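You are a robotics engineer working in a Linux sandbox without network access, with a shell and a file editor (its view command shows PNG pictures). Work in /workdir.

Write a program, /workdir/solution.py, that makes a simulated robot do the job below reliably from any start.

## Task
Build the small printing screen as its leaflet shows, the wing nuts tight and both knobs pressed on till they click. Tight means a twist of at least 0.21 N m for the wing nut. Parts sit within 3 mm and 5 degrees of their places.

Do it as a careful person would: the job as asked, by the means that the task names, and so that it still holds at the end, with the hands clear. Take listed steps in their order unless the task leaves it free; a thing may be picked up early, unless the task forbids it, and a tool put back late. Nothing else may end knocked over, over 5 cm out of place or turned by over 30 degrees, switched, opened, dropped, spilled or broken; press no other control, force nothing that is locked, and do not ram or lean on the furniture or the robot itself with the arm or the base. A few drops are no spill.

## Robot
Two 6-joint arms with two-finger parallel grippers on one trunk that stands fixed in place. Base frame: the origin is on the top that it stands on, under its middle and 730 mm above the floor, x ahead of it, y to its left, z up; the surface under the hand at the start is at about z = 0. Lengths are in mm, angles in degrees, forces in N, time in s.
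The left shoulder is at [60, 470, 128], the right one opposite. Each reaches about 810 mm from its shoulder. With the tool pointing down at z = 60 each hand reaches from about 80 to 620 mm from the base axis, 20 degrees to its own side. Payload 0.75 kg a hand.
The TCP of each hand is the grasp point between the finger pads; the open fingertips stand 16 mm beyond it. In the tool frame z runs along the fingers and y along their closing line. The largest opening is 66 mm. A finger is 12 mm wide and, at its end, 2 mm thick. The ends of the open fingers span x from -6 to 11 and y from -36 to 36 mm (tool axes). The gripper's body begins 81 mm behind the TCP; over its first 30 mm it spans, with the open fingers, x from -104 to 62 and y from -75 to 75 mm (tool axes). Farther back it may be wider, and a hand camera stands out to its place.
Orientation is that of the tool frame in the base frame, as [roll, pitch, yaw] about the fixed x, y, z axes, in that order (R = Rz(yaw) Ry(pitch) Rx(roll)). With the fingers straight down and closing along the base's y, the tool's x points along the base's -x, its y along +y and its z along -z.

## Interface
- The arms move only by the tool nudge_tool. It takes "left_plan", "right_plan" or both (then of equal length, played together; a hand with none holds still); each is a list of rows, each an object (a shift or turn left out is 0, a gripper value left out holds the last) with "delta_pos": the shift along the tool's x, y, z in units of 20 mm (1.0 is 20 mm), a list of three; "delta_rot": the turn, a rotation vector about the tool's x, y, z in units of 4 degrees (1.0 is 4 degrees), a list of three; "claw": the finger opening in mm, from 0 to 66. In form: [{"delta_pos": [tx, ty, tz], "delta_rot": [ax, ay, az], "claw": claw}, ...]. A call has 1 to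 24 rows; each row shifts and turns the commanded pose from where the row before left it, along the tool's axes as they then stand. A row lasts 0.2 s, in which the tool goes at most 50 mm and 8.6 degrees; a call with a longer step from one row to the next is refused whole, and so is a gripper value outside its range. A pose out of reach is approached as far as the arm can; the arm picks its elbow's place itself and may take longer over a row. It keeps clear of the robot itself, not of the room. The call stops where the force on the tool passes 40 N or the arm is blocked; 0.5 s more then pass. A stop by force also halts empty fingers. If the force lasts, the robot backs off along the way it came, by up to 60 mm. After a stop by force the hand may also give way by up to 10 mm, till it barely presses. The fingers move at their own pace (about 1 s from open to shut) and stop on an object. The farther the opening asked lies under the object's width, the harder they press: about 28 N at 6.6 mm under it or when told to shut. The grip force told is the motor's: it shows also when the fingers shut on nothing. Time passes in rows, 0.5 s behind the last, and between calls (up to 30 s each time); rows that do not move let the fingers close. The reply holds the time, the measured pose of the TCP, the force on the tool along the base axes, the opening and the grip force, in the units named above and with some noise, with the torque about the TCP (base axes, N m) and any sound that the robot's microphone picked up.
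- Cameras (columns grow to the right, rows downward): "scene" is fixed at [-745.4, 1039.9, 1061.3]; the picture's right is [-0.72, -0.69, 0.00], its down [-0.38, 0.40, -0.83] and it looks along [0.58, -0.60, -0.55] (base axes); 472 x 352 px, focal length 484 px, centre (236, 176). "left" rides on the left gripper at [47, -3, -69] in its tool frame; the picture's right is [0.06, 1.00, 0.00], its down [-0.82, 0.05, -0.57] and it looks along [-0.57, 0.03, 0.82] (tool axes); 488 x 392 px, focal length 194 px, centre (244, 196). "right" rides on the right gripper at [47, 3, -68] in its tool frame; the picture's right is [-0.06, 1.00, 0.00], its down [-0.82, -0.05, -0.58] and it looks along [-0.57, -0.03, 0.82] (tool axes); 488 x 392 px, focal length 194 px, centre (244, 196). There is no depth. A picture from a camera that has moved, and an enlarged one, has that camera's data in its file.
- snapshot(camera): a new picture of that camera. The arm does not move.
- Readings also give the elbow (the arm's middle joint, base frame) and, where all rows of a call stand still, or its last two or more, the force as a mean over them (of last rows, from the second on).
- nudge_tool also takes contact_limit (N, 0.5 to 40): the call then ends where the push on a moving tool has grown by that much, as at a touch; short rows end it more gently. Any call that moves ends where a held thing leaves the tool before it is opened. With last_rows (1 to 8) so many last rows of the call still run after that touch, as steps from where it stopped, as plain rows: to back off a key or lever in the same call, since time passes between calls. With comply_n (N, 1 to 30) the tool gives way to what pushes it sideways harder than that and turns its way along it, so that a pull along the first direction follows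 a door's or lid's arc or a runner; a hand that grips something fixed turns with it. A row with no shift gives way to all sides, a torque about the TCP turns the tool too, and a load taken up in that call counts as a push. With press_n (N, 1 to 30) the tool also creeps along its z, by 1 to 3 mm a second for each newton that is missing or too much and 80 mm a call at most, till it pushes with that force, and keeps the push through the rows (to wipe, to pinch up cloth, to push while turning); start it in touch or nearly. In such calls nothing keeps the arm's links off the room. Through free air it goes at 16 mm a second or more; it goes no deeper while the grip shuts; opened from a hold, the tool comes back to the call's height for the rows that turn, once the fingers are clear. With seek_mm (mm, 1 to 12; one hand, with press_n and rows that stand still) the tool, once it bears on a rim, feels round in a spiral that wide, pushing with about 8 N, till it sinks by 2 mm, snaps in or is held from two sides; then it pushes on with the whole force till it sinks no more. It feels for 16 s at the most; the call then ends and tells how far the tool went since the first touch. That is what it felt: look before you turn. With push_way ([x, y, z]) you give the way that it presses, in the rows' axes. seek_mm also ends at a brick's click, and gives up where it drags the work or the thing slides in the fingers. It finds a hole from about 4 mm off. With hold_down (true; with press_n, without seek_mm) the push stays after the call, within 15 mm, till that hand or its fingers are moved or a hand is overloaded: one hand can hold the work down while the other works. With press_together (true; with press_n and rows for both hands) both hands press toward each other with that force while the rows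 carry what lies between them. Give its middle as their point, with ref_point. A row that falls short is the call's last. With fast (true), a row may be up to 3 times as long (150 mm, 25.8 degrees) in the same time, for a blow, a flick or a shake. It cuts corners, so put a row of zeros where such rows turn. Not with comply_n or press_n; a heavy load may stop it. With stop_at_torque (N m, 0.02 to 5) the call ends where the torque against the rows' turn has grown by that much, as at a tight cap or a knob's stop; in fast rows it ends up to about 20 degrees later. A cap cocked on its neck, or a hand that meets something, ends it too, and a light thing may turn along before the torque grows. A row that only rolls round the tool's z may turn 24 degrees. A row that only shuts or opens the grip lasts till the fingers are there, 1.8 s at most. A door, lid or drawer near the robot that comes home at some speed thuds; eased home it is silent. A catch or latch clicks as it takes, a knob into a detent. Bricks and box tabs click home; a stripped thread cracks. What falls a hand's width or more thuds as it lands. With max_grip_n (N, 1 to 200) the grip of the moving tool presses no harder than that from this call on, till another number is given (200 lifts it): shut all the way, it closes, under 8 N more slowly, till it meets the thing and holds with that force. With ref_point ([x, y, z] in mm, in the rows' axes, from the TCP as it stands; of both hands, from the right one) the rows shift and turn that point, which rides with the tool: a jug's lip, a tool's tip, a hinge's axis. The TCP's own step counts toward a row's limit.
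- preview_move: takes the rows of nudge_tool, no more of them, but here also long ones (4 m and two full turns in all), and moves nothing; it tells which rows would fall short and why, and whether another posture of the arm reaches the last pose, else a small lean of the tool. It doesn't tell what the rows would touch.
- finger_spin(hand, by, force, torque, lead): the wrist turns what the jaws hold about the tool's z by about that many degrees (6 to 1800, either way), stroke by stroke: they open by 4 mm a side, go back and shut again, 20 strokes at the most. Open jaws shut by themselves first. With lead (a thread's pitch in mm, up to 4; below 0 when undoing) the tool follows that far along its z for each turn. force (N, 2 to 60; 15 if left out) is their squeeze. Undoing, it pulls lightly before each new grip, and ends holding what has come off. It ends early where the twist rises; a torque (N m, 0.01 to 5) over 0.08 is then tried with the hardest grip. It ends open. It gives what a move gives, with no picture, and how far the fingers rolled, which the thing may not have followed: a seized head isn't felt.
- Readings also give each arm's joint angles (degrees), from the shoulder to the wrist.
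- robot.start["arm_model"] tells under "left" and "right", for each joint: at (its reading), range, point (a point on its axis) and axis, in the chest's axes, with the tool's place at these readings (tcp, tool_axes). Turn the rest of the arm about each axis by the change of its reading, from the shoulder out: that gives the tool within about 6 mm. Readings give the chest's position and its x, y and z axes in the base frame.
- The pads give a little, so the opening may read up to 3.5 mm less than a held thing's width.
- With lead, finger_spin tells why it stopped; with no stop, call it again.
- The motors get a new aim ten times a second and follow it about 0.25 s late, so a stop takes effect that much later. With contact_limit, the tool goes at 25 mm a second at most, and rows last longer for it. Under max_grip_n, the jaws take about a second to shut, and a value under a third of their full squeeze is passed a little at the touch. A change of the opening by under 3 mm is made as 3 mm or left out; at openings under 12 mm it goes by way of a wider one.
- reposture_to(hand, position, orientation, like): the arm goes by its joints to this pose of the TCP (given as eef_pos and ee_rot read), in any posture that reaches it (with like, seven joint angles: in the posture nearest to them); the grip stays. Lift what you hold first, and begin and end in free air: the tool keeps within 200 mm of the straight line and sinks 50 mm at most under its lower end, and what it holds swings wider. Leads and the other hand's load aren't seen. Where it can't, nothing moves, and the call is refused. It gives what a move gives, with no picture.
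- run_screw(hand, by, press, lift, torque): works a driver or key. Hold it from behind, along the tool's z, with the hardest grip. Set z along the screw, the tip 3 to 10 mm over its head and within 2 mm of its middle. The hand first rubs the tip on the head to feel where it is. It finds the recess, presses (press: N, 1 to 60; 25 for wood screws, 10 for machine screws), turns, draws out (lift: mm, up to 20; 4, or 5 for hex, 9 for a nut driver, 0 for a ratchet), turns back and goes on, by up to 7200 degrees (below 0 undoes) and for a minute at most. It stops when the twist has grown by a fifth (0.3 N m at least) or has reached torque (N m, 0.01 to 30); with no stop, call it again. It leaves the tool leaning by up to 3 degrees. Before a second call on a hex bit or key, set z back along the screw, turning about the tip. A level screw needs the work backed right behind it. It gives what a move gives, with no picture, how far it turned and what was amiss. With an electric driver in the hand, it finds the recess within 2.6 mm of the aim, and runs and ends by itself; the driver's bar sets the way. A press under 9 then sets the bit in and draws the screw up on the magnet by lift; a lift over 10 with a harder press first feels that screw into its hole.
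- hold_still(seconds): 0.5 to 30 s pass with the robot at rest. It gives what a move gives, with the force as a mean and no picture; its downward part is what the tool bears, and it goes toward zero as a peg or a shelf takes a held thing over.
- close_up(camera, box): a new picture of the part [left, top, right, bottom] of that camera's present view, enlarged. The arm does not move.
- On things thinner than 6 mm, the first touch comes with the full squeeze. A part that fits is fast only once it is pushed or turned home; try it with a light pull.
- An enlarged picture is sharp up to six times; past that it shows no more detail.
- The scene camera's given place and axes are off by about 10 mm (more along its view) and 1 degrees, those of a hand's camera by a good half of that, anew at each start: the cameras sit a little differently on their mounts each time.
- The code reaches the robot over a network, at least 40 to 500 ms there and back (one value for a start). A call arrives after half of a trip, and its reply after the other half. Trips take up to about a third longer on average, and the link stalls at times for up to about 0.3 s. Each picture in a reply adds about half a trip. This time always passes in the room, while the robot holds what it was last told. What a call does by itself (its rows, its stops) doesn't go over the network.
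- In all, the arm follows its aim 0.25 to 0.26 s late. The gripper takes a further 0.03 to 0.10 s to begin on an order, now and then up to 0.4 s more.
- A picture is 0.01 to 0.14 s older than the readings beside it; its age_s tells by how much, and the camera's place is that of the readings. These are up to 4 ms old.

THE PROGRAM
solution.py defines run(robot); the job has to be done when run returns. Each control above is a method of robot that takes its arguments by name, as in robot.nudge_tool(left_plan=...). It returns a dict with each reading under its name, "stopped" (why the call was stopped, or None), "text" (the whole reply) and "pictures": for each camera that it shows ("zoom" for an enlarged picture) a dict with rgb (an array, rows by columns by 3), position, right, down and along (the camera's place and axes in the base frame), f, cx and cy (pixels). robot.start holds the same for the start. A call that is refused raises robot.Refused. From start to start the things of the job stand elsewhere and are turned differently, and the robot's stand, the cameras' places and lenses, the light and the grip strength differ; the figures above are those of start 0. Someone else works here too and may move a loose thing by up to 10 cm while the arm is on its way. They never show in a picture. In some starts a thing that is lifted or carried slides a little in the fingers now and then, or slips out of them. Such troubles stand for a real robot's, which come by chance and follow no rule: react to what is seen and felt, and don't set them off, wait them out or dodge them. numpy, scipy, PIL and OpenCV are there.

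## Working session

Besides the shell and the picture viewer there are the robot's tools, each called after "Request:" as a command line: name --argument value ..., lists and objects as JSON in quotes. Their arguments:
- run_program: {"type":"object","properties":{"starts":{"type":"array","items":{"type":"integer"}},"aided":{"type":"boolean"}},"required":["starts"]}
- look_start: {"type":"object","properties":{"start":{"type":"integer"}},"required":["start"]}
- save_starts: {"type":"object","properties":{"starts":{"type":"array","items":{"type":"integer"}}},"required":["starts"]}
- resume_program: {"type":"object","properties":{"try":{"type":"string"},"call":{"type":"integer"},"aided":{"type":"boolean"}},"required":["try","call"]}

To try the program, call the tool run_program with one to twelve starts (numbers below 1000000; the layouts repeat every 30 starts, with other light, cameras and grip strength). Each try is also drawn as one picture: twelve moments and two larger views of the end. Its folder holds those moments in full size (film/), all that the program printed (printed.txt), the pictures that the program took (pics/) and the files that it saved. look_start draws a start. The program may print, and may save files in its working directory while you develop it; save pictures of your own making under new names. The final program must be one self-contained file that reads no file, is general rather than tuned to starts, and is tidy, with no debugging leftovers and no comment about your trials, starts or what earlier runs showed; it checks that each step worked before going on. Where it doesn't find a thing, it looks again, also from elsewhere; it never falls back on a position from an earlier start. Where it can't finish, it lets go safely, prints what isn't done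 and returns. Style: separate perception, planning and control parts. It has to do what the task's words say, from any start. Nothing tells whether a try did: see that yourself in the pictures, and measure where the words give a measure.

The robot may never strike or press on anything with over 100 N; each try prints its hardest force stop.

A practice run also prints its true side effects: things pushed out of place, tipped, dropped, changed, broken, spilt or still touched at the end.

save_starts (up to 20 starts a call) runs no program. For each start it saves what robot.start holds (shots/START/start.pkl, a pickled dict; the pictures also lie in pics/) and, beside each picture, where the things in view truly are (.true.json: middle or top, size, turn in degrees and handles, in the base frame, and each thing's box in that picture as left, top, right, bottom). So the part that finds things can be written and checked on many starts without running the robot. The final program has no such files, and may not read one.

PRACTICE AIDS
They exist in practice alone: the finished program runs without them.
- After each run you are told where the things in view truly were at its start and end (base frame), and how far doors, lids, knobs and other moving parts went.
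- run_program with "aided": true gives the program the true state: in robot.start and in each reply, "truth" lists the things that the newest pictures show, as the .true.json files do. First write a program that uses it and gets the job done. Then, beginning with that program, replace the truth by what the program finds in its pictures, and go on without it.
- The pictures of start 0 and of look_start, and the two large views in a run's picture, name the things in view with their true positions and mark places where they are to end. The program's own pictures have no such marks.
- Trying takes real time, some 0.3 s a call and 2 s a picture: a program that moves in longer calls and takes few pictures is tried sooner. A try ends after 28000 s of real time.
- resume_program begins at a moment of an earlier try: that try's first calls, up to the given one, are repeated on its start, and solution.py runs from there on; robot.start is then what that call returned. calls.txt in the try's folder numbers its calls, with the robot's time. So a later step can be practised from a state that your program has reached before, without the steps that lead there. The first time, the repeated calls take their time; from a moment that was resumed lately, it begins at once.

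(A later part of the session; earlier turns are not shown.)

Request:
run_program --starts '[60,62,64,66,67,69,70,71,73,74,75,76]'

```text
start 60: the program ran to its end; ended at 2151 s after 1511 calls; force stops 0; side effects: none; picture: runs/076_start60/film.png
truly, at the start (base frame, mm): stencil panel middle [302.0, 39.0, 15.0], turned -86.0 degrees; long frame bar middle [410.0, 227.0, 10.0], turned 0.0 degrees; short frame bar middle [203.0, -177.0, 16.0], turned 25.0 degrees; long frame bar middle [355.0, 299.0, 10.0], turned 2.0 degrees; short frame bar middle [498.0, -103.0, 16.0], turned 93.0 degrees; washer middle [292.0, 467.0, 18.0], turned -126.0 degrees; washer middle [257.0, 419.0, 18.0], turned -126.0 degrees; washer middle [349.0, 426.0, 18.0], turned -126.0 degrees; washer middle [314.0, 378.0, 18.0], turned -126.0 degrees; lifting knob middle [287.0, -350.0, 15.0], turned 67.0 degrees; lifting knob middle [447.0, -238.0, 15.0], turned -149.0 degrees; wing nut middle [398.0, -145.0, 7.0], turned 154.0 degrees; wing nut middle [415.0, -447.0, 7.0], turned 91.0 degrees; wing nut middle [341.0, -263.0, 7.0], turned -162.0 degrees; washer rest middle [303.0, 422.0, 9.0], turned -126.0 degrees; screen leaflet middle [661.0, 40.0, 133.0], turned -88.0 degrees
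truly, at the end (base frame, mm): stencil panel middle [309.0, 49.0, 15.0], turned -87.0 degrees; long frame bar middle [223.0, 45.0, 12.0], turned -87.0 degrees; short frame bar middle [314.0, -67.0, 18.0], turned 3.0 degrees; long frame bar middle [395.0, 53.0, 12.0], turned -87.0 degrees; short frame bar middle [304.0, 165.0, 18.0], turned 3.0 degrees; washer middle [401.0, -63.0, 23.0], turned 147.0 degrees; washer middle [218.0, 161.0, 23.0], turned 180.0 degrees; washer middle [229.0, -71.0, 23.0], turned -143.0 degrees; washer middle [388.0, 169.0, 23.0], turned -133.0 degrees; lifting knob middle [314.0, -67.0, 37.0], turned 98.0 degrees; lifting knob middle [304.0, 165.0, 37.0], turned 148.0 degrees; wing nut middle [389.0, 169.0, 33.0], turned 84.0 degrees; wing nut middle [217.0, 160.0, 33.0], turned 48.0 degrees; wing nut middle [400.0, -63.0, 33.0], turned -10.0 degrees; wing nut middle [229.0, -71.0, 33.0], turned -32.0 degrees; glue can nozzle middle [450.0, 568.0, 147.0], slid to -0.0 (shut 0.0, open 3.0)
truly, parts that move: glue can nozzle slides from 0 (shut) to 3 (open) mm: -0 at the start, -0 to -0 on the way, -0 at the end

start 62: the program ran to its end; ended at 2910 s after 1949 calls; force stops 0; side effects: none; picture: runs/076_start62/film.png
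truly, at the start (base frame, mm): stencil panel middle [264.0, 31.0, 15.0], turned -180.0 degrees; long frame bar middle [398.0, 215.0, 10.0], turned -5.0 degrees; short frame bar middle [340.0, -186.0, 16.0], turned 11.0 degrees; long frame bar middle [410.0, 284.0, 10.0], turned 2.0 degrees; short frame bar middle [212.0, -263.0, 16.0], turned 3.0 degrees; washer middle [332.0, 446.0, 18.0], turned -95.0 degrees; washer middle [327.0, 386.0, 18.0], turned -95.0 degrees; washer middle [402.0, 440.0, 18.0], turned -95.0 degrees; washer middle [396.0, 380.0, 18.0], turned -95.0 degrees; lifting knob middle [247.0, -379.0, 15.0], turned -110.0 degrees; lifting knob middle [352.0, -273.0, 15.0], turned -95.0 degrees; wing nut middle [444.0, -80.0, 7.0], turned 176.0 degrees; wing nut middle [578.0, -270.0, 7.0], turned 162.0 degrees; wing nut middle [418.0, -475.0, 7.0], turned -128.0 degrees; wing nut middle [310.0, -398.0, 7.0], turned -99.0 degrees; washer rest middle [364.0, 413.0, 9.0], turned -95.0 degrees
truly, at the end (base frame, mm): stencil panel middle [319.0, -3.0, 15.0], turned -95.0 degrees; long frame bar middle [405.0, -11.0, 12.0], turned 85.0 degrees; short frame bar middle [328.0, 112.0, 18.0], turned 176.0 degrees; long frame bar middle [233.0, 3.0, 12.0], turned 85.0 degrees; short frame bar middle [309.0, -119.0, 18.0], turned -5.0 degrees; washer middle [244.0, 119.0, 23.0], turned -152.0 degrees; washer middle [224.0, -112.0, 23.0], turned -42.0 degrees; washer middle [395.0, -126.0, 23.0], turned -147.0 degrees; lifting knob middle [309.0, -119.0, 37.0], turned -81.0 degrees; lifting knob middle [328.0, 112.0, 37.0], turned -66.0 degrees; wing nut middle [224.0, -112.0, 33.0], turned 19.0 degrees; wing nut middle [415.0, 105.0, 33.0], turned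 68.0 degrees; wing nut middle [396.0, -126.0, 33.0], turned -106.0 degrees; wing nut middle [243.0, 119.0, 33.0], turned 50.0 degrees; glue can nozzle middle [450.0, 568.0, 147.0], slid to -0.0 (shut 0.0, open 3.0); washer rest middle [364.0, 413.0, 9.0], turned -95.0 degrees
truly, parts that move: glue can nozzle slides from 0 (shut) to 3 (open) mm: -0 at the start, -0 to -0 on the way, -0 at the end
Trying again: a pose is out of reach.
Trying again: a wing nut is not where it was.

start 64: the program ran to its end; ended at 2212 s after 1719 calls; force stops 0; side effects: none; picture: runs/076_start64/film.png
truly, at the start (base frame, mm): stencil panel middle [413.0, 32.0, 15.0], turned 76.0 degrees; long frame bar middle [167.0, 2.0, 10.0], turned -115.0 degrees; short frame bar middle [436.0, -167.0, 16.0], turned -11.0 degrees; long frame bar middle [342.0, 280.0, 10.0], turned 6.0 degrees; short frame bar middle [400.0, -248.0, 16.0], turned 3.0 degrees; washer middle [332.0, 466.0, 18.0], turned -112.0 degrees; washer middle [309.0, 411.0, 18.0], turned -112.0 degrees; washer middle [397.0, 439.0, 18.0], turned -112.0 degrees; washer middle [374.0, 384.0, 18.0], turned -112.0 degrees; lifting knob middle [251.0, -259.0, 15.0], turned 47.0 degrees; lifting knob middle [460.0, -482.0, 15.0], turned -103.0 degrees; wing nut middle [254.0, -373.0, 7.0], turned -25.0 degrees; wing nut middle [403.0, -351.0, 7.0], turned 20.0 degrees; washer rest middle [353.0, 425.0, 9.0], turned -112.0 degrees; screen leaflet middle [684.0, 20.0, 133.0], turned -90.0 degrees
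truly, at the end (base frame, mm): stencil panel middle [409.0, 33.0, 15.0], turned 81.0 degrees; long frame bar middle [494.0, 19.0, 12.0], turned -99.0 degrees; short frame bar middle [427.0, 148.0, 18.0], turned 171.0 degrees; long frame bar middle [323.0, 47.0, 12.0], turned -99.0 degrees; short frame bar middle [390.0, -81.0, 18.0], turned -9.0 degrees; washer middle [512.0, 134.0, 23.0], turned -31.0 degrees; washer middle [342.0, 162.0, 23.0], turned -120.0 degrees; lifting knob middle [427.0, 148.0, 37.0], turned 29.0 degrees; lifting knob middle [390.0, -81.0, 37.0], turned -53.0 degrees; wing nut middle [512.0, 134.0, 33.0], turned 63.0 degrees; washer rest middle [353.0, 425.0, 9.0], turned -112.0 degrees; can middle [450.0, 568.0, 68.0], turned -90.0 degrees; calico middle [298.0, 623.0, 1.0], its own corners [[214.0, 711.0, 1.0], [209.0, 544.0, 1.0], [376.0, 537.0, 1.0], [382.0, 704.0, 1.0]], 100% lying open; tray middle [460.0, 668.0, 10.0], turned -90.0 degrees
truly, parts that move: glue can nozzle slides from 0 (shut) to 3 (open) mm: -0 at the start, -0 to -0 on the way, -0 at the end
Trying again: no washer is in sight and within reach.

start 66: the program ran to its end; ended at 3739 s after 2611 calls; force stops 0; side effects: none; picture: runs/076_start66/film.png
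truly, at the start (base frame, mm): stencil panel middle [321.0, 23.0, 15.0], turned -90.0 degrees; long frame bar middle [378.0, 191.0, 10.0], turned -1.0 degrees; short frame bar middle [494.0, -297.0, 16.0], turned -136.0 degrees; long frame bar middle [303.0, 291.0, 10.0], turned -9.0 degrees; short frame bar middle [206.0, -298.0, 16.0], turned 170.0 degrees; washer middle [310.0, 468.0, 18.0], turned -86.0 degrees; washer middle [314.0, 408.0, 18.0], turned -86.0 degrees; washer middle [380.0, 473.0, 18.0], turned -86.0 degrees; washer middle [384.0, 413.0, 18.0], turned -86.0 degrees; lifting knob middle [497.0, 74.0, 15.0], turned -8.0 degrees; lifting knob middle [299.0, -225.0, 15.0], turned -31.0 degrees; wing nut middle [317.0, -168.0, 7.0], turned 53.0 degrees; wing nut middle [471.0, -108.0, 7.0], turned -170.0 degrees; washer rest middle [347.0, 440.0, 9.0], turned -86.0 degrees; glue can nozzle middle [450.0, 568.0, 147.0], slid to -0.0 (shut 0.0, open 3.0); screen leaflet middle [684.0, 20.0, 133.0], turned -90.0 degrees
truly, at the end (base frame, mm): stencil panel middle [309.0, 19.0, 15.0], turned -97.0 degrees; long frame bar middle [394.0, 8.0, 12.0], turned -97.0 degrees; short frame bar middle [294.0, -97.0, 18.0], turned 173.0 degrees; long frame bar middle [223.0, 30.0, 12.0], turned -97.0 degrees; short frame bar middle [323.0, 134.0, 18.0], turned -7.0 degrees; washer middle [238.0, 144.0, 23.0], turned -149.0 degrees; washer middle [408.0, 123.0, 23.0], turned -154.0 degrees; washer middle [380.0, -106.0, 23.0], turned 32.0 degrees; lifting knob middle [323.0, 134.0, 37.0], turned -47.0 degrees; lifting knob middle [294.0, -97.0, 37.0], turned -38.0 degrees; wing nut middle [408.0, 124.0, 33.0], turned -115.0 degrees; wing nut middle [380.0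, -107.0, 33.0], turned -17.0 degrees; wing nut middle [237.0, 144.0, 33.0], turned 40.0 degrees; glue can nozzle middle [450.0, 568.0, 147.0], slid to -0.0 (shut 0.0, open 3.0); washer rest middle [347.0, 440.0, 9.0], turned -86.0 degrees; can middle [450.0, 568.0, 68.0], turned -90.0 degrees
truly, parts that move: glue can nozzle slides from 0 (shut) to 3 (open) mm: -0 at the start, -0 to -0 on the way, -0 at the end
Trying again: the fingers did not close on a washer.
Trying again: the fingers did not close on a washer.
Trying again: the hand can't turn back.
Trying again: a wing nut is not where it was.
Trying again: stopped in row 1 (right hand): the held thing left the tool; the commanded pose is now the measured one.
Trying again: no wing nut is in sight and within reach.
Trying again: no wing nut is in sight and within reach.
Trying again: no wing nut is in sight and within reach.

start 67: the program ran to its end; ended at 3537 s after 2888 calls; force stops 0; side effects: none; picture: runs/076_start67/film.png
truly, at the start (base frame, mm): stencil panel middle [298.0, 8.0, 15.0], turned 158.0 degrees; long frame bar middle [271.0, 230.0, 10.0], turned -7.0 degrees; short frame bar middle [414.0, -190.0, 16.0], turned -2.0 degrees; long frame bar middle [515.0, 111.0, 10.0], turned -77.0 degrees; short frame bar middle [385.0, -245.0, 16.0], turned -2.0 degrees; washer middle [487.0, 421.0, 18.0], turned -117.0 degrees; washer middle [460.0, 367.0, 18.0], turned -117.0 degrees; washer middle [550.0, 388.0, 18.0], turned -117.0 degrees; washer middle [522.0, 335.0, 18.0], turned -117.0 degrees; lifting knob middle [194.0, -240.0, 15.0], turned -158.0 degrees; lifting knob middle [311.0, -482.0, 15.0], turned 72.0 degrees; wing nut middle [255.0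, -324.0, 7.0], turned -94.0 degrees; wing nut middle [210.0, -290.0, 7.0], turned -26.0 degrees; wing nut middle [316.0, -381.0, 7.0], turned 73.0 degrees; screen leaflet middle [670.0, 29.0, 133.0], turned -90.0 degrees; washer rest middle [505.0, 378.0, 9.0], turned -117.0 degrees
truly, at the end (base frame, mm): stencil panel middle [312.0, 8.0, 15.0], turned 116.0 degrees; long frame bar middle [390.0, 46.0, 12.0], turned -64.0 degrees; short frame bar middle [261.0, 113.0, 18.0], turned 26.0 degrees; long frame bar middle [235.0, -30.0, 12.0], turned -63.0 degrees; short frame bar middle [364.0, -96.0, 18.0], turned 26.0 degrees; washer middle [287.0, -134.0, 23.0], turned -118.0 degrees; washer middle [338.0, 150.0, 23.0], turned -168.0 degrees; washer middle [441.0, -58.0, 23.0], turned 121.0 degrees; washer middle [183.0, 74.0, 23.0], turned -153.0 degrees; lifting knob middle [364.0, -96.0, 37.0], turned -159.0 degrees; lifting knob middle [261.0, 113.0, 37.0], turned 18.0 degrees; wing nut middle [286.0, -134.0, 33.0], turned -9.0 degrees; wing nut middle [441.0, -58.0, 33.0], turned -18.0 degrees; wing nut middle [338.0, 150.0, 33.0], turned 71.0 degrees; wing nut middle [184.0, 74.0, 33.0], turned 44.0 degrees; glue can nozzle middle [450.0, 568.0, 147.0], slid to -0.0 (shut 0.0, open 3.0)
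truly, parts that move: glue can nozzle slides from 0 (shut) to 3 (open) mm: -0 at the start, -0 to -0 on the way, -0 at the end
Trying again: stopped in row 3 (left hand): the held thing left the tool; the commanded pose is now the measured one.
Trying again: the fingers did not close on a washer.
Trying again: stopped in row 20 (left hand): the held thing left the tool; the commanded pose is now the measured one.
Trying again: the fingers did not close on a washer.
Trying again: the fingers did not close on a washer.
Trying again: the fingers did not close on a washer.
Trying again: the fingers did not close on a washer.
Trying again: a washer is not where it was.
Trying again: the fingers did not close on a washer.
Trying again: the fingers did not close on a washer.
Trying again: the fingers did not close on a washer.
Trying again: stopped in row 5 (right hand): the held thing left the tool; the commanded pose is now the measured one.

start 69: the program ran to its end; ended at 2230 s after 1740 calls; force stops 0; side effects: none; picture: runs/076_start69/film.png
truly, at the start (base frame, mm): stencil panel middle [362.0, -46.0, 15.0], turned -79.0 degrees; long frame bar middle [340.0, 152.0, 10.0], turned 6.0 degrees; short frame bar middle [431.0, -242.0, 16.0], turned 2.0 degrees; long frame bar middle [368.0, 231.0, 10.0], turned -176.0 degrees; short frame bar middle [361.0, -385.0, 16.0], turned -39.0 degrees; washer middle [280.0, 377.0, 18.0], turned -77.0 degrees; washer middle [293.0, 318.0, 18.0], turned -77.0 degrees; washer middle [348.0, 392.0, 18.0], turned -77.0 degrees; washer middle [362.0, 334.0, 18.0], turned -77.0 degrees; lifting knob middle [266.0, -522.0, 15.0], turned -128.0 degrees; lifting knob middle [624.0, -437.0, 15.0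], turned -138.0 degrees; wing nut middle [495.0, -532.0, 7.0], turned 74.0 degrees; wing nut middle [541.0, -307.0, 7.0], turned 65.0 degrees; screen leaflet middle [664.0, -22.0, 133.0], turned -91.0 degrees; washer rest middle [321.0, 355.0, 9.0], turned -77.0 degrees
truly, at the end (base frame, mm): stencil panel middle [364.0, -27.0, 15.0], turned -81.0 degrees; long frame bar middle [449.0, -13.0, 12.0], turned 99.0 degrees; short frame bar middle [383.0, -142.0, 18.0], turned 9.0 degrees; long frame bar middle [280.0, -41.0, 12.0], turned 99.0 degrees; short frame bar middle [345.0, 88.0, 18.0], turned -171.0 degrees; washer middle [298.0, -155.0, 23.0], turned -10.0 degrees; washer middle [431.0, 101.0, 23.0], turned -130.0 degrees; lifting knob middle [383.0, -142.0, 37.0], turned -97.0 degrees; lifting knob middle [345.0, 88.0, 37.0], turned -69.0 degrees; wing nut middle [297.0, -155.0, 33.0], turned -25.0 degrees; wing nut middle [431.0, 101.0, 33.0], turned 56.0 degrees; glue can nozzle middle [450.0, 518.0, 147.0], slid to -0.0 (shut 0.0, open 3.0); can middle [450.0, 518.0, 68.0], turned -90.0 degrees; washer rest middle [321.0, 355.0, 9.0], turned -77.0 degrees; calico middle [298.0, 573.0, 1.0], its own corners [[215.0, 661.0, 1.0], [210.0, 494.0, 1.0], [376.0, 487.0, 1.0], [382.0, 654.0, 1.0]], 100% lying open; tray middle [460.0, 618.0, 10.0], turned -90.0 degrees
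truly, parts that move: glue can nozzle slides from 0 (shut) to 3 (open) mm: -0 at the start, -0 to -0 on the way, -0 at the end
Trying again: the fingers did not close on a washer.
Trying again: a wing nut is not where it was.

start 70: the program ran to its end; ended at 3020 s after 2477 calls; force stops 0; side effects: none; picture: runs/076_start70/film.png
truly, at the start (base frame, mm): stencil panel middle [313.0, -61.0, 15.0], turned -93.0 degrees; long frame bar middle [393.0, 128.0, 10.0], turned 4.0 degrees; short frame bar middle [483.0, -46.0, 16.0], turned 89.0 degrees; long frame bar middle [349.0, 211.0, 10.0], turned 8.0 degrees; short frame bar middle [429.0, -394.0, 16.0], turned -165.0 degrees; washer middle [292.0, 378.0, 18.0], turned -107.0 degrees; washer middle [275.0, 320.0, 18.0], turned -107.0 degrees; washer middle [359.0, 357.0, 18.0], turned -107.0 degrees; washer middle [342.0, 300.0, 18.0], turned -107.0 degrees; lifting knob middle [492.0, -497.0, 15.0], turned -34.0 degrees; lifting knob middle [310.0, -518.0, 15.0], turned 142.0 degrees; wing nut middle [385.0, -530.0, 7.0], turned 176.0 degrees; wing nut middle [465.0, -190.0, 7.0], turned -97.0 degrees; screen leaflet middle [647.0, -15.0, 133.0], turned -89.0 degrees; washer rest middle [317.0, 339.0, 9.0], turned -107.0 degrees
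truly, at the end (base frame, mm): stencil panel middle [309.0, -54.0, 15.0], turned -95.0 degrees; long frame bar middle [395.0, -60.0, 12.0], turned 85.0 degrees; short frame bar middle [319.0, 62.0, 18.0], turned -4.0 degrees; long frame bar middle [223.0, -46.0, 12.0], turned -95.0 degrees; short frame bar middle [299.0, -169.0, 18.0], turned 175.0 degrees; washer middle [404.0, 55.0, 23.0], turned -142.0 degrees; washer middle [386.0, -176.0, 23.0], turned -73.0 degrees; lifting knob middle [299.0, -169.0, 37.0], turned 15.0 degrees; lifting knob middle [319.0, 62.0, 37.0], turned -63.0 degrees; wing nut middle [404.0, 55.0, 33.0], turned 73.0 degrees; wing nut middle [385.0, -176.0, 33.0], turned -15.0 degrees; can middle [450.0, 468.0, 68.0], turned -90.0 degrees; washer rest middle [317.0, 339.0, 9.0], turned -107.0 degrees; calico middle [298.0, 523.0, 1.0], its own corners [[214.0, 611.0, 1.0], [209.0, 444.0, 1.0], [376.0, 437.0, 1.0], [382.0, 604.0, 1.0]], 100% lying open; tray middle [460.0, 568.0, 10.0], turned -90.0 degrees; underlay middle [352.0, 744.0, 11.0], turned -88.0 degrees
truly, parts that move: glue can nozzle slides from 0 (shut) to 3 (open) mm: -0 at the start, -0 to -0 on the way, -0 at the end
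Trying again: stopped in row 10 (left hand): the held thing left the tool; the commanded pose is now the measured one.
Trying again: stopped in row 2 (right hand): the held thing left the tool; the commanded pose is now the measured one.
Trying again: the fingers did not close on a washer.
Trying again: stopped in row 7 (right hand): the held thing left the tool; the commanded pose is now the measured one.
Trying again: a knob is not where it was.

start 71: the program ran to its end; ended at 2619 s after 1981 calls; force stops 0; side effects: none; picture: runs/076_start71/film.png
truly, at the start (base frame, mm): stencil panel middle [302.0, -3.0, 15.0], turned -85.0 degrees; long frame bar middle [248.0, 191.0, 10.0], turned 177.0 degrees; short frame bar middle [323.0, -177.0, 16.0], turned 1.0 degrees; long frame bar middle [346.0, 264.0, 10.0], turned 9.0 degrees; short frame bar middle [267.0, -270.0, 16.0], turned 156.0 degrees; washer middle [350.0, 420.0, 18.0], turned -79.0 degrees; washer middle [361.0, 361.0, 18.0], turned -79.0 degrees; washer middle [419.0, 433.0, 18.0], turned -79.0 degrees; washer middle [430.0, 374.0, 18.0], turned -79.0 degrees; lifting knob middle [451.0, 43.0, 15.0], turned -150.0 degrees; wing nut middle [529.0, -135.0, 7.0], turned 39.0 degrees; wing nut middle [450.0, -158.0, 7.0], turned 92.0 degrees; wing nut middle [98.0, -258.0, 7.0], turned 2.0 degrees; wing nut middle [612.0, -237.0, 7.0], turned -38.0 degrees; washer rest middle [390.0, 397.0, 9.0], turned -79.0 degrees; glue can nozzle middle [450.0, 568.0, 147.0], slid to -0.0 (shut 0.0, open 3.0)
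truly, at the end (base frame, mm): stencil panel middle [306.0, 5.0, 15.0], turned -86.0 degrees; long frame bar middle [220.0, -2.0, 12.0], turned 94.0 degrees; short frame bar middle [314.0, -112.0, 18.0], turned 4.0 degrees; long frame bar middle [392.0, 11.0, 12.0], turned 94.0 degrees; short frame bar middle [298.0, 121.0, 18.0], turned 4.0 degrees; washer middle [228.0, -117.0, 23.0], turned -69.0 degrees; washer middle [400.0, -105.0, 23.0], turned -139.0 degrees; lifting knob middle [314.0, -112.0, 37.0], turned -98.0 degrees; lifting knob middle [298.0, 121.0, 37.0], turned -139.0 degrees; wing nut middle [384.0, 126.0, 33.0], turned 50.0 degrees; wing nut middle [228.0, -117.0, 33.0], turned -7.0 degrees; wing nut middle [212.0, 115.0, 33.0], turned 47.0 degrees; wing nut middle [400.0, -105.0, 33.0], turned -35.0 degrees; washer rest middle [390.0, 397.0, 9.0], turned -79.0 degrees
truly, parts that move: glue can nozzle slides from 0 (shut) to 3 (open) mm: -0 at the start, -0 to -0 on the way, -0 at the end
Trying again: stopped in row 7 (left hand): the held thing left the tool; the commanded pose is now the measured one.
Trying again: stopped in row 5 (right hand): the held thing left the tool; the commanded pose is now the measured one.

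start 73: the program ran to its end; ended at 5420 s after 3507 calls; force stops 0; side effects: none; picture: runs/076_start73/film.png
truly, at the start (base frame, mm): stencil panel middle [383.0, 51.0, 15.0], turned 171.0 degrees; long frame bar middle [383.0, 230.0, 10.0], turned 2.0 degrees; short frame bar middle [423.0, -145.0, 16.0], turned -13.0 degrees; long frame bar middle [363.0, 307.0, 10.0], turned -5.0 degrees; short frame bar middle [474.0, -406.0, 16.0], turned -2.0 degrees; washer middle [226.0, 459.0, 18.0], turned -107.0 degrees; washer middle [209.0, 402.0, 18.0], turned -107.0 degrees; washer middle [293.0, 439.0, 18.0], turned -107.0 degrees; washer middle [276.0, 382.0, 18.0], turned -107.0 degrees; lifting knob middle [160.0, -354.0, 15.0], turned -173.0 degrees; lifting knob middle [626.0, -293.0, 15.0], turned 136.0 degrees; wing nut middle [251.0, -166.0, 7.0], turned -85.0 degrees; wing nut middle [212.0, -362.0, 7.0], turned -120.0 degrees; wing nut middle [188.0, 15.0, 7.0], turned 137.0 degrees; washer rest middle [251.0, 421.0, 9.0], turned -107.0 degrees; screen leaflet middle [662.0, -3.0, 133.0], turned -95.0 degrees
truly, at the end (base frame, mm): stencil panel middle [371.0, 61.0, 15.0], turned -103.0 degrees; long frame bar middle [455.0, 43.0, 12.0], turned -103.0 degrees; short frame bar middle [396.0, 175.0, 18.0], turned 167.0 degrees; long frame bar middle [287.0, 81.0, 12.0], turned 77.0 degrees; short frame bar middle [346.0, -52.0, 18.0], turned 167.0 degrees; washer middle [430.0, -70.0, 23.0], turned 178.0 degrees; washer middle [312.0, 193.0, 23.0], turned 173.0 degrees; washer middle [480.0, 156.0, 23.0], turned -122.0 degrees; lifting knob middle [330.0, 28.0, 17.0], turned 61.0 degrees; lifting knob middle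 [346.0, -52.0, 37.0], turned 97.0 degrees; wing nut middle [262.0, -33.0, 33.0], turned 7.0 degrees; wing nut middle [312.0, 193.0, 33.0], turned 65.0 degrees; wing nut middle [430.0, -70.0, 33.0], turned -26.0 degrees; wing nut middle [480.0, 156.0, 33.0], turned 63.0 degrees; glue can nozzle middle [450.0, 568.0, 147.0], slid to -0.0 (shut 0.0, open 3.0); can middle [450.0, 568.0, 68.0], turned -90.0 degrees
truly, parts that move: glue can nozzle slides from 0 (shut) to 3 (open) mm: -0 at the start, -0 to -0 on the way, -0 at the end
Trying again: stopped in row 7 (left hand): the held thing left the tool; the commanded pose is now the measured one.
Trying again: the fingers did not close on a washer.
Trying again: a wing nut sits askew in the fingers.
Trying again: no knob is in sight and within reach.
Trying again: no knob is in sight and within reach.
Trying again: no knob is in sight and within reach.
Trying again: no knob is in sight and within reach.
Trying again: no knob is in sight and within reach.
Trying again: no knob is in sight and within reach.
Trying again: no knob is in sight and within reach.
Trying again: no knob is in sight and within reach.
Trying again: no knob is in sight and within reach.
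Trying again: no knob is in sight and within reach.
Trying again: no knob is in sight and within reach.
Trying again: no knob is in sight and within reach.
Trying again: no knob is in sight and within reach.
Trying again: no knob is in sight and within reach.
Trying again: no knob is in sight and within reach.
Not done: 1 of the knobs.

start 74: the program ran to its end; ended at 2521 s after 1737 calls; force stops 0; side effects: none; picture: runs/076_start74/film.png
truly, at the start (base frame, mm): stencil panel middle [202.0, -65.0, 15.0], turned -106.0 degrees; long frame bar middle [353.0, 186.0, 10.0], turned 169.0 degrees; short frame bar middle [472.0, -244.0, 16.0], turned -90.0 degrees; long frame bar middle [413.0, 278.0, 10.0], turned -5.0 degrees; short frame bar middle [537.0, -95.0, 16.0], turned -99.0 degrees; washer middle [401.0, 430.0, 18.0], turned -101.0 degrees; washer middle [390.0, 371.0, 18.0], turned -101.0 degrees; washer middle [470.0, 417.0, 18.0], turned -101.0 degrees; washer middle [459.0, 358.0, 18.0], turned -101.0 degrees; lifting knob middle [403.0, -63.0, 15.0], turned -144.0 degrees; lifting knob middle [360.0, -484.0, 15.0], turned 42.0 degrees; wing nut middle [391.0, -366.0, 7.0], turned 53.0 degrees; wing nut middle [379.0, -167.0, 7.0], turned -51.0 degrees; washer rest middle [430.0, 394.0, 9.0], turned -101.0 degrees; screen leaflet middle [684.0, 20.0, 133.0], turned -90.0 degrees; glue can nozzle middle [450.0, 568.0, 147.0], slid to -0.0 (shut 0.0, open 3.0)
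truly, at the end (base frame, mm): stencil panel middle [284.0, 3.0, 15.0], turned -95.0 degrees; long frame bar middle [198.0, 10.0, 12.0], turned 85.0 degrees; short frame bar middle [274.0, -113.0, 18.0], turned 175.0 degrees; long frame bar middle [370.0, -4.0, 12.0], turned 85.0 degrees; short frame bar middle [294.0, 119.0, 18.0], turned 175.0 degrees; washer middle [360.0, -120.0, 23.0], turned 165.0 degrees; washer middle [189.0, -105.0, 23.0], turned -122.0 degrees; washer middle [208.0, 125.0, 23.0], turned -168.0 degrees; lifting knob middle [294.0, 119.0, 37.0], turned -28.0 degrees; lifting knob middle [274.0, -113.0, 37.0], turned 94.0 degrees; wing nut middle [208.0, 125.0, 33.0], turned 42.0 degrees; wing nut middle [188.0, -106.0, 33.0], turned 15.0 degrees; wing nut middle [360.0, -120.0, 33.0], turned -22.0 degrees; wing nut middle [379.0, 111.0, 33.0], turned 68.0 degrees; glue can nozzle middle [450.0, 568.0, 147.0], slid to -0.0 (shut 0.0, open 3.0); washer rest middle [430.0, 394.0, 9.0], turned -101.0 degrees
truly, parts that move: glue can nozzle slides from 0 (shut) to 3 (open) mm: -0 at the start, -0 to -0 on the way, -0 at the end

start 75: the program ran to its end; ended at 2250 s after 1674 calls; force stops 0; side effects: none; picture: runs/076_start75/film.png
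truly, at the start (base frame, mm): stencil panel middle [291.0, 9.0, 15.0], turned 64.0 degrees; long frame bar middle [414.0, 212.0, 10.0], turned 2.0 degrees; short frame bar middle [636.0, -235.0, 16.0], turned 93.0 degrees; long frame bar middle [350.0, 294.0, 10.0], turned -12.0 degrees; short frame bar middle [491.0, -242.0, 16.0], turned -5.0 degrees; washer middle [300.0, 488.0, 18.0], turned -108.0 degrees; washer middle [281.0, 431.0, 18.0], turned -108.0 degrees; washer middle [366.0, 466.0, 18.0], turned -108.0 degrees; washer middle [347.0, 409.0, 18.0], turned -108.0 degrees; lifting knob middle [463.0, -406.0, 15.0], turned 11.0 degrees; lifting knob middle [237.0, -333.0, 15.0], turned -46.0 degrees; wing nut middle [324.0, -187.0, 7.0], turned 12.0 degrees; wing nut middle [399.0, -404.0, 7.0], turned 99.0 degrees; wing nut middle [171.0, -268.0, 7.0], turned 30.0 degrees; wing nut middle [264.0, -225.0, 7.0], turned 115.0 degrees; screen leaflet middle [668.0, 119.0, 133.0], turned -88.0 degrees
truly, at the end (base frame, mm): stencil panel middle [302.0, 9.0, 15.0], turned 76.0 degrees; long frame bar middle [385.0, -12.0, 12.0], turned -104.0 degrees; short frame bar middle [274.0, -103.0, 18.0], turned 166.0 degrees; long frame bar middle [219.0, 30.0, 12.0], turned -104.0 degrees; short frame bar middle [330.0, 122.0, 18.0], turned 166.0 degrees; washer middle [413.0, 101.0, 23.0], turned -123.0 degrees; washer middle [358.0, -124.0, 23.0], turned -126.0 degrees; lifting knob middle [330.0, 122.0, 37.0], turned 147.0 degrees; lifting knob middle [274.0, -103.0, 37.0], turned -19.0 degrees; wing nut middle [357.0, -124.0, 33.0], turned 169.0 degrees; wing nut middle [413.0, 101.0, 33.0], turned 65.0 degrees; wing nut middle [190.0, -82.0, 33.0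], turned 7.0 degrees; wing nut middle [247.0, 143.0, 33.0], turned 68.0 degrees; glue can nozzle middle [450.0, 568.0, 147.0], slid to -0.0 (shut 0.0, open 3.0); washer rest middle [324.0, 448.0, 9.0], turned -108.0 degrees; can middle [450.0, 568.0, 68.0], turned -90.0 degrees
truly, parts that move: glue can nozzle slides from 0 (shut) to 3 (open) mm: -0 at the start, -0 to -0 on the way, -0 at the end
Trying again: no short bar is in sight and within reach.

start 76: the program ran to its end; ended at 2222 s after 1817 calls; force stops 0; side effects: none; picture: runs/076_start76/film.png
truly, at the start (base frame, mm): stencil panel middle [271.0, -14.0, 15.0], turned -161.0 degrees; long frame bar middle [416.0, 172.0, 10.0], turned 0.0 degrees; short frame bar middle [405.0, -196.0, 16.0], turned 179.0 degrees; long frame bar middle [321.0, 252.0, 10.0], turned 2.0 degrees; short frame bar middle [152.0, -243.0, 16.0], turned 172.0 degrees; washer middle [343.0, 419.0, 18.0], turned -118.0 degrees; washer middle [315.0, 366.0, 18.0], turned -118.0 degrees; washer middle [405.0, 386.0, 18.0], turned -118.0 degrees; washer middle [376.0, 333.0, 18.0], turned -118.0 degrees; lifting knob middle [440.0, -432.0, 15.0], turned 175.0 degrees; lifting knob middle [437.0, -354.0, 15.0], turned 85.0 degrees; wing nut middle [382.0, -440.0, 7.0], turned 141.0 degrees; wing nut middle [286.0, -332.0, 7.0], turned -111.0 degrees; wing nut middle [383.0, -332.0, 7.0], turned -174.0 degrees; washer rest middle [360.0, 376.0, 9.0], turned -118.0 degrees; screen leaflet middle [674.0, -25.0, 133.0], turned -90.0 degrees
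truly, at the end (base frame, mm): stencil panel middle [298.0, -5.0, 15.0], turned -95.0 degrees; long frame bar middle [211.0, 3.0, 12.0], turned 85.0 degrees; short frame bar middle [307.0, 112.0, 18.0], turned -5.0 degrees; long frame bar middle [383.0, -12.0, 12.0], turned -95.0 degrees; short frame bar middle [288.0, -120.0, 18.0], turned 175.0 degrees; washer middle [374.0, -127.0, 23.0], turned -145.0 degrees; washer middle [393.0, 104.0, 23.0], turned -123.0 degrees; washer middle [222.0, 118.0, 23.0], turned 177.0 degrees; lifting knob middle [288.0, -120.0, 37.0], turned -132.0 degrees; lifting knob middle [307.0, 112.0, 37.0], turned 13.0 degrees; wing nut middle [202.0, -113.0, 33.0], turned 12.0 degrees; wing nut middle [393.0, 103.0, 33.0], turned -107.0 degrees; wing nut middle [373.0, -128.0, 33.0], turned -20.0 degrees; wing nut middle [222.0, 118.0, 33.0], turned 40.0 degrees; glue can nozzle middle [450.0, 518.0, 147.0], slid to -0.0 (shut 0.0, open 3.0); can middle [450.0, 518.0, 68.0], turned -90.0 degrees
truly, parts that move: glue can nozzle slides from 0 (shut) to 3 (open) mm: -0 at the start, -0 to -0 on the way, -0 at the end
Trying again: no wing nut is in sight and within reach.
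Trying again: a wing nut sits askew in the fingers.
```

```bash
cd /workdir; ls runs | tail -15; wc -l src/*.py; cat src/e_map.py
```

```text
073_start48
074_start48
075_start48
076_start60
076_start62
076_start64
076_start66
076_start67
076_start69
076_start70
076_start71
076_start73
076_start74
076_start75
076_start76
   181 src/a_geometry.py
   198 src/b_models.py
   192 src/b_parts.py
   157 src/c_edges.py
   113 src/d_calibration.py
    81 src/e_detect.py
   156 src/e_map.py
   247 src/e_stock.py
   182 src/f_paths.py
   189 src/g_grips.py
   384 src/g_plan.py
   258 src/h_arm.py
   626 src/i_skills.py
   332 src/j_job.py
  3296 total
# ======================================================================================
# Perception: the table seen from above
# ======================================================================================

CELL = 2.0
GREY = np.array([0.13, 0.13])
STRIP = np.interp(np.abs(np.arange(-22, 23, CELL)), (0, 9, 14, 17, 22), (1, 1, 0, -0.5, -0.3))
GRID = np.stack(np.meshgrid(np.arange(-40, 760, CELL), np.arange(-900, 760, CELL), indexing="ij"), -1)


def cells_of(X):
    """Row and column of the map's cells under these points."""
    cells = np.round((np.asarray(X)[..., :2] - GRID[0, 0]) / CELL).astype(int)
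    return tuple(np.moveaxis(np.clip(cells, 0, np.array(GRID.shape[:2]) - 1), -1, 0))


def cells_within(T, outline):
    corners = np.round(16 * (apply(T, flat(outline, 0))[:, :2] - GRID[0, 0]) / CELL).astype(np.int32)
    return cv2.fillConvexPoly(np.zeros(GRID.shape[:2], np.uint8), corners[:, ::-1].copy(), 1, shift=4) > 0


def cells_under(T, half_x, half_y):
    return cells_within(T, rectangle(half_x, half_y))


def distances(mask):
    """How far (mm) each cell is from the mask."""
    return CELL * np.minimum(cv2.distanceTransform((~mask).astype(np.uint8), cv2.DIST_L2, 5), 1e3)


def grown(mask, margin):
    return distances(mask) <= margin


def opened(mask, width):
    """The parts of a mask that are at least this wide."""
    return grown(distances(~mask) > width / 2, width / 2)


def filled(mask):
    outlines, _ = cv2.findContours(mask.astype(np.uint8), cv2.RETR_EXTERNAL, cv2.CHAIN_APPROX_NONE)
    return cv2.drawContours(np.zeros(mask.shape, np.uint8), outlines, -1, 1, -1) > 0


def tints(picture):
    """Redness, blueness and brightness (all as logarithms) of each pixel; NaN where a finger is."""
    light = np.log(cv2.GaussianBlur(picture.rgb.astype(np.float32), (0, 0), 0.7) + 4)
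    tint = np.dstack([light[..., 0] - light[..., 1], light[..., 2] - light[..., 1], light[..., 1]])
    coarse = np.ones(picture.size[::-1] // 4)
    rays = np.c_[(4 * pixels_of(coarse) - picture.centre) / picture.f, np.ones(coarse.size)]
    hidden = picture.hidden(apply(picture.camera, 150 * rays)).reshape(coarse.shape).astype(np.uint8)
    tint[cv2.resize(cv2.dilate(hidden, np.ones((3, 3))), tuple(picture.size)) > 0] = np.nan
    return tint


def table_tint(pictures):
    """The table's redness and blueness: the commonest in these pictures."""
    values = np.concatenate([tints(picture)[::3, ::3, :2].reshape(-1, 2) for picture in pictures])
    middle = np.nanmedian(values, axis=0)
    for _ in range(4):
        middle = values[np.linalg.norm(values - middle, axis=1) < 0.06].mean(0)
    return middle


def is_wood(red, blue):
    return (red - blue > 0.13) & (red > 0.06) & (red + blue > -0.2)


class TableMap:
    """Tints, less the table's own, just above the table, the frame and the print, as most of the pictures show them."""

    def __init__(self, pictures, frame, printed, level=7.0):
        X = np.dstack([GRID, np.select([frame, printed], [FRAME_TOP + 3, PANEL_TOP], level)])
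        sides, layers = {picture.side for picture in pictures}, []
        usual = {side: table_tint([picture for picture in pictures if picture.side == side]) for side in sides}
        for picture in pictures:
            tint = tints(picture)
            tint[..., :2] -= usual[picture.side]
            bare = np.linalg.norm(tint[..., :2], axis=2) < 0.07
            tint[..., 2] -= np.median(tint[..., 2][bare]) if bare.any() else np.nanmedian(tint[..., 2])
            uv = picture.project(X).astype(np.float32) - 0.5
            layer = cv2.remap(tint, uv[..., 0], uv[..., 1], cv2.INTER_LINEAR, borderValue=(np.nan,) * 3)
            sight = unit(picture.camera[:3, 3] - X)
            behind = np.any([frame[cells_of(X + sight * rise / sight[..., 2:])] for rise in (7, 15)], axis=0)
            layer[(sight[..., 2] < 0.5) | behind & ~frame] = np.nan
            layers.append(layer)
        layers = np.array(layers)
        wooden = is_wood(layers[..., 0], layers[..., 1]).sum(0)
        layers.sort(axis=0)
        count = np.isfinite(layers).sum(0, keepdims=True)
        middle = sum(np.take_along_axis(layers, np.maximum(k, 0), 0)[0] for k in ((count - 1) // 2, count // 2)) / 2
        self.seen = count[0, ..., 0] > 0
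        self.red, self.blue, self.light = np.moveaxis(np.nan_to_num(middle), 2, 0)
        self.wood = is_wood(self.red, self.blue)
        self.solid_wood = wooden > 0.82 * count[0, ..., 0]
        self.bare = self.seen & (np.hypot(self.red, self.blue) < 0.1)

    def board(self, known):
        """The cells of the washers' rest: the darkest wood outside the known cells that is much wider than a bar."""
        wood = self.wood & ~known
        wide = filled(opened(wood, 6))
        count, labels = cv2.connectedComponents(opened(wide, 84).astype(np.uint8))
        patches = [labels == k for k in range(1, count) if wood[labels == k].mean() > 0.5]
        darkest = min(patches, key=lambda patch: self.light[patch].mean(), default=np.zeros_like(wood))
        return grown(darkest, 24) & wide

    def cloth(self):
        """The cells of the yellow cloth, which lies flat."""
        return grown(opened((self.red - self.blue > 0.2) & (self.red + self.blue < 0.02), 70), 22)

    def strips(self, known):
        """Pose and length of each straight wooden strip outside the known cells."""
        found, wood = [], self.solid_wood & ~known
        for _ in range(8):
            labels, stats = cv2.connectedComponentsWithStats(opened(wood, 12).astype(np.uint8))[1:3]
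            if len(stats) < 2 or stats[1:, -1].max() * CELL ** 2 < 1800:
                break
            X = GRID[labels == 1 + stats[1:, -1].argmax()]
            angles = np.radians(np.arange(0, 180, 1.5))
            across = X @ [-np.sin(angles), np.cos(angles)]
            lines = [(np.convolve(np.bincount(((a - a.min()) / CELL).astype(int), minlength=25), STRIP, "same"), a)
                     for a in across.T]
            k = int(np.argmax([votes.max() for votes, _ in lines]))
            votes, a = lines[k]
            T = flat_pose(*X[np.abs(a - a.min() - CELL * (votes.argmax() + 0.5)) < 16].mean(0), np.degrees(angles[k]))
            steps = np.arange(-270, 271, CELL)
            axis = sum((self.wood & ~known)[cells_of(apply(T, np.c_[steps, 0 * steps + y, steps]))] for y in (-6, 0, 6))
            ends = np.r_[steps[0], steps[np.convolve(axis, np.ones(3), "same") < 3], steps[-1]]
            low, high = ends[ends <= 0].max(), ends[ends >= 0].min()
            found.append((T @ shift(x=(low + high) / 2), high - low - 2 * CELL))
            wood = wood & ~cells_under(found[-1][0], (high - low) / 2 + 6, 21)
        return found

    def spots(self, known, patches, leaves):
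        """Strength, place and brightness of the grey or black spots, the clearest first.

        They are looked for outside the known cells, and on some patches that each have one colour of their own
        but for the printed leaves.
        """
        def above_surroundings(values, scale):
            coded = np.clip(128 + values * scale, 0, 255).astype(np.uint8)
            return values - (cv2.medianBlur(coded, 35) - 128.0) / scale
        light = above_surroundings(self.light, 80)
        grey = np.minimum(above_surroundings(self.blue, 400), self.blue + 0.12 * cv2.blur(self.wood * 1.0, (25, 25)))
        mark = np.clip(grey / 0.08 - 0.25, 0, 1) * (self.red > -0.1)
        mark = np.minimum(mark + np.clip(-light / 0.2 - 1.7, 0, 1) * ~grown(self.wood, 10), 1) * (self.seen & ~known)
        for patch in filter(np.any, (patch & self.seen for patch in patches)):
            tint = np.c_[self.red[patch], self.blue[patch]]
            usual = np.median(tint, axis=0)
            mark[patch] = np.clip(3 * (tint - usual) @ (GREY - usual) / norm(GREY - usual) ** 2 - 0.6, 0, 1)
        near_leaves = grown(leaves, 2)
        mark[near_leaves] = np.clip(2.6 - np.hypot(self.red - GREY[0], self.blue - GREY[1]) / 0.05, 0, 1)[near_leaves]
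        strength = cv2.GaussianBlur(mark, (0, 0), 4) - cv2.GaussianBlur(mark, (0, 0), 12)
        peaks = (strength == cv2.dilate(strength, np.ones((13, 13)))) & (strength > 0.08)
        shade = cv2.GaussianBlur(mark * light, (0, 0), 4) / (cv2.GaussianBlur(mark, (0, 0), 4) + 1e-6)
        return sorted(zip(strength[peaks], GRID[peaks], shade[peaks]), key=lambda spot: -spot[0])
```

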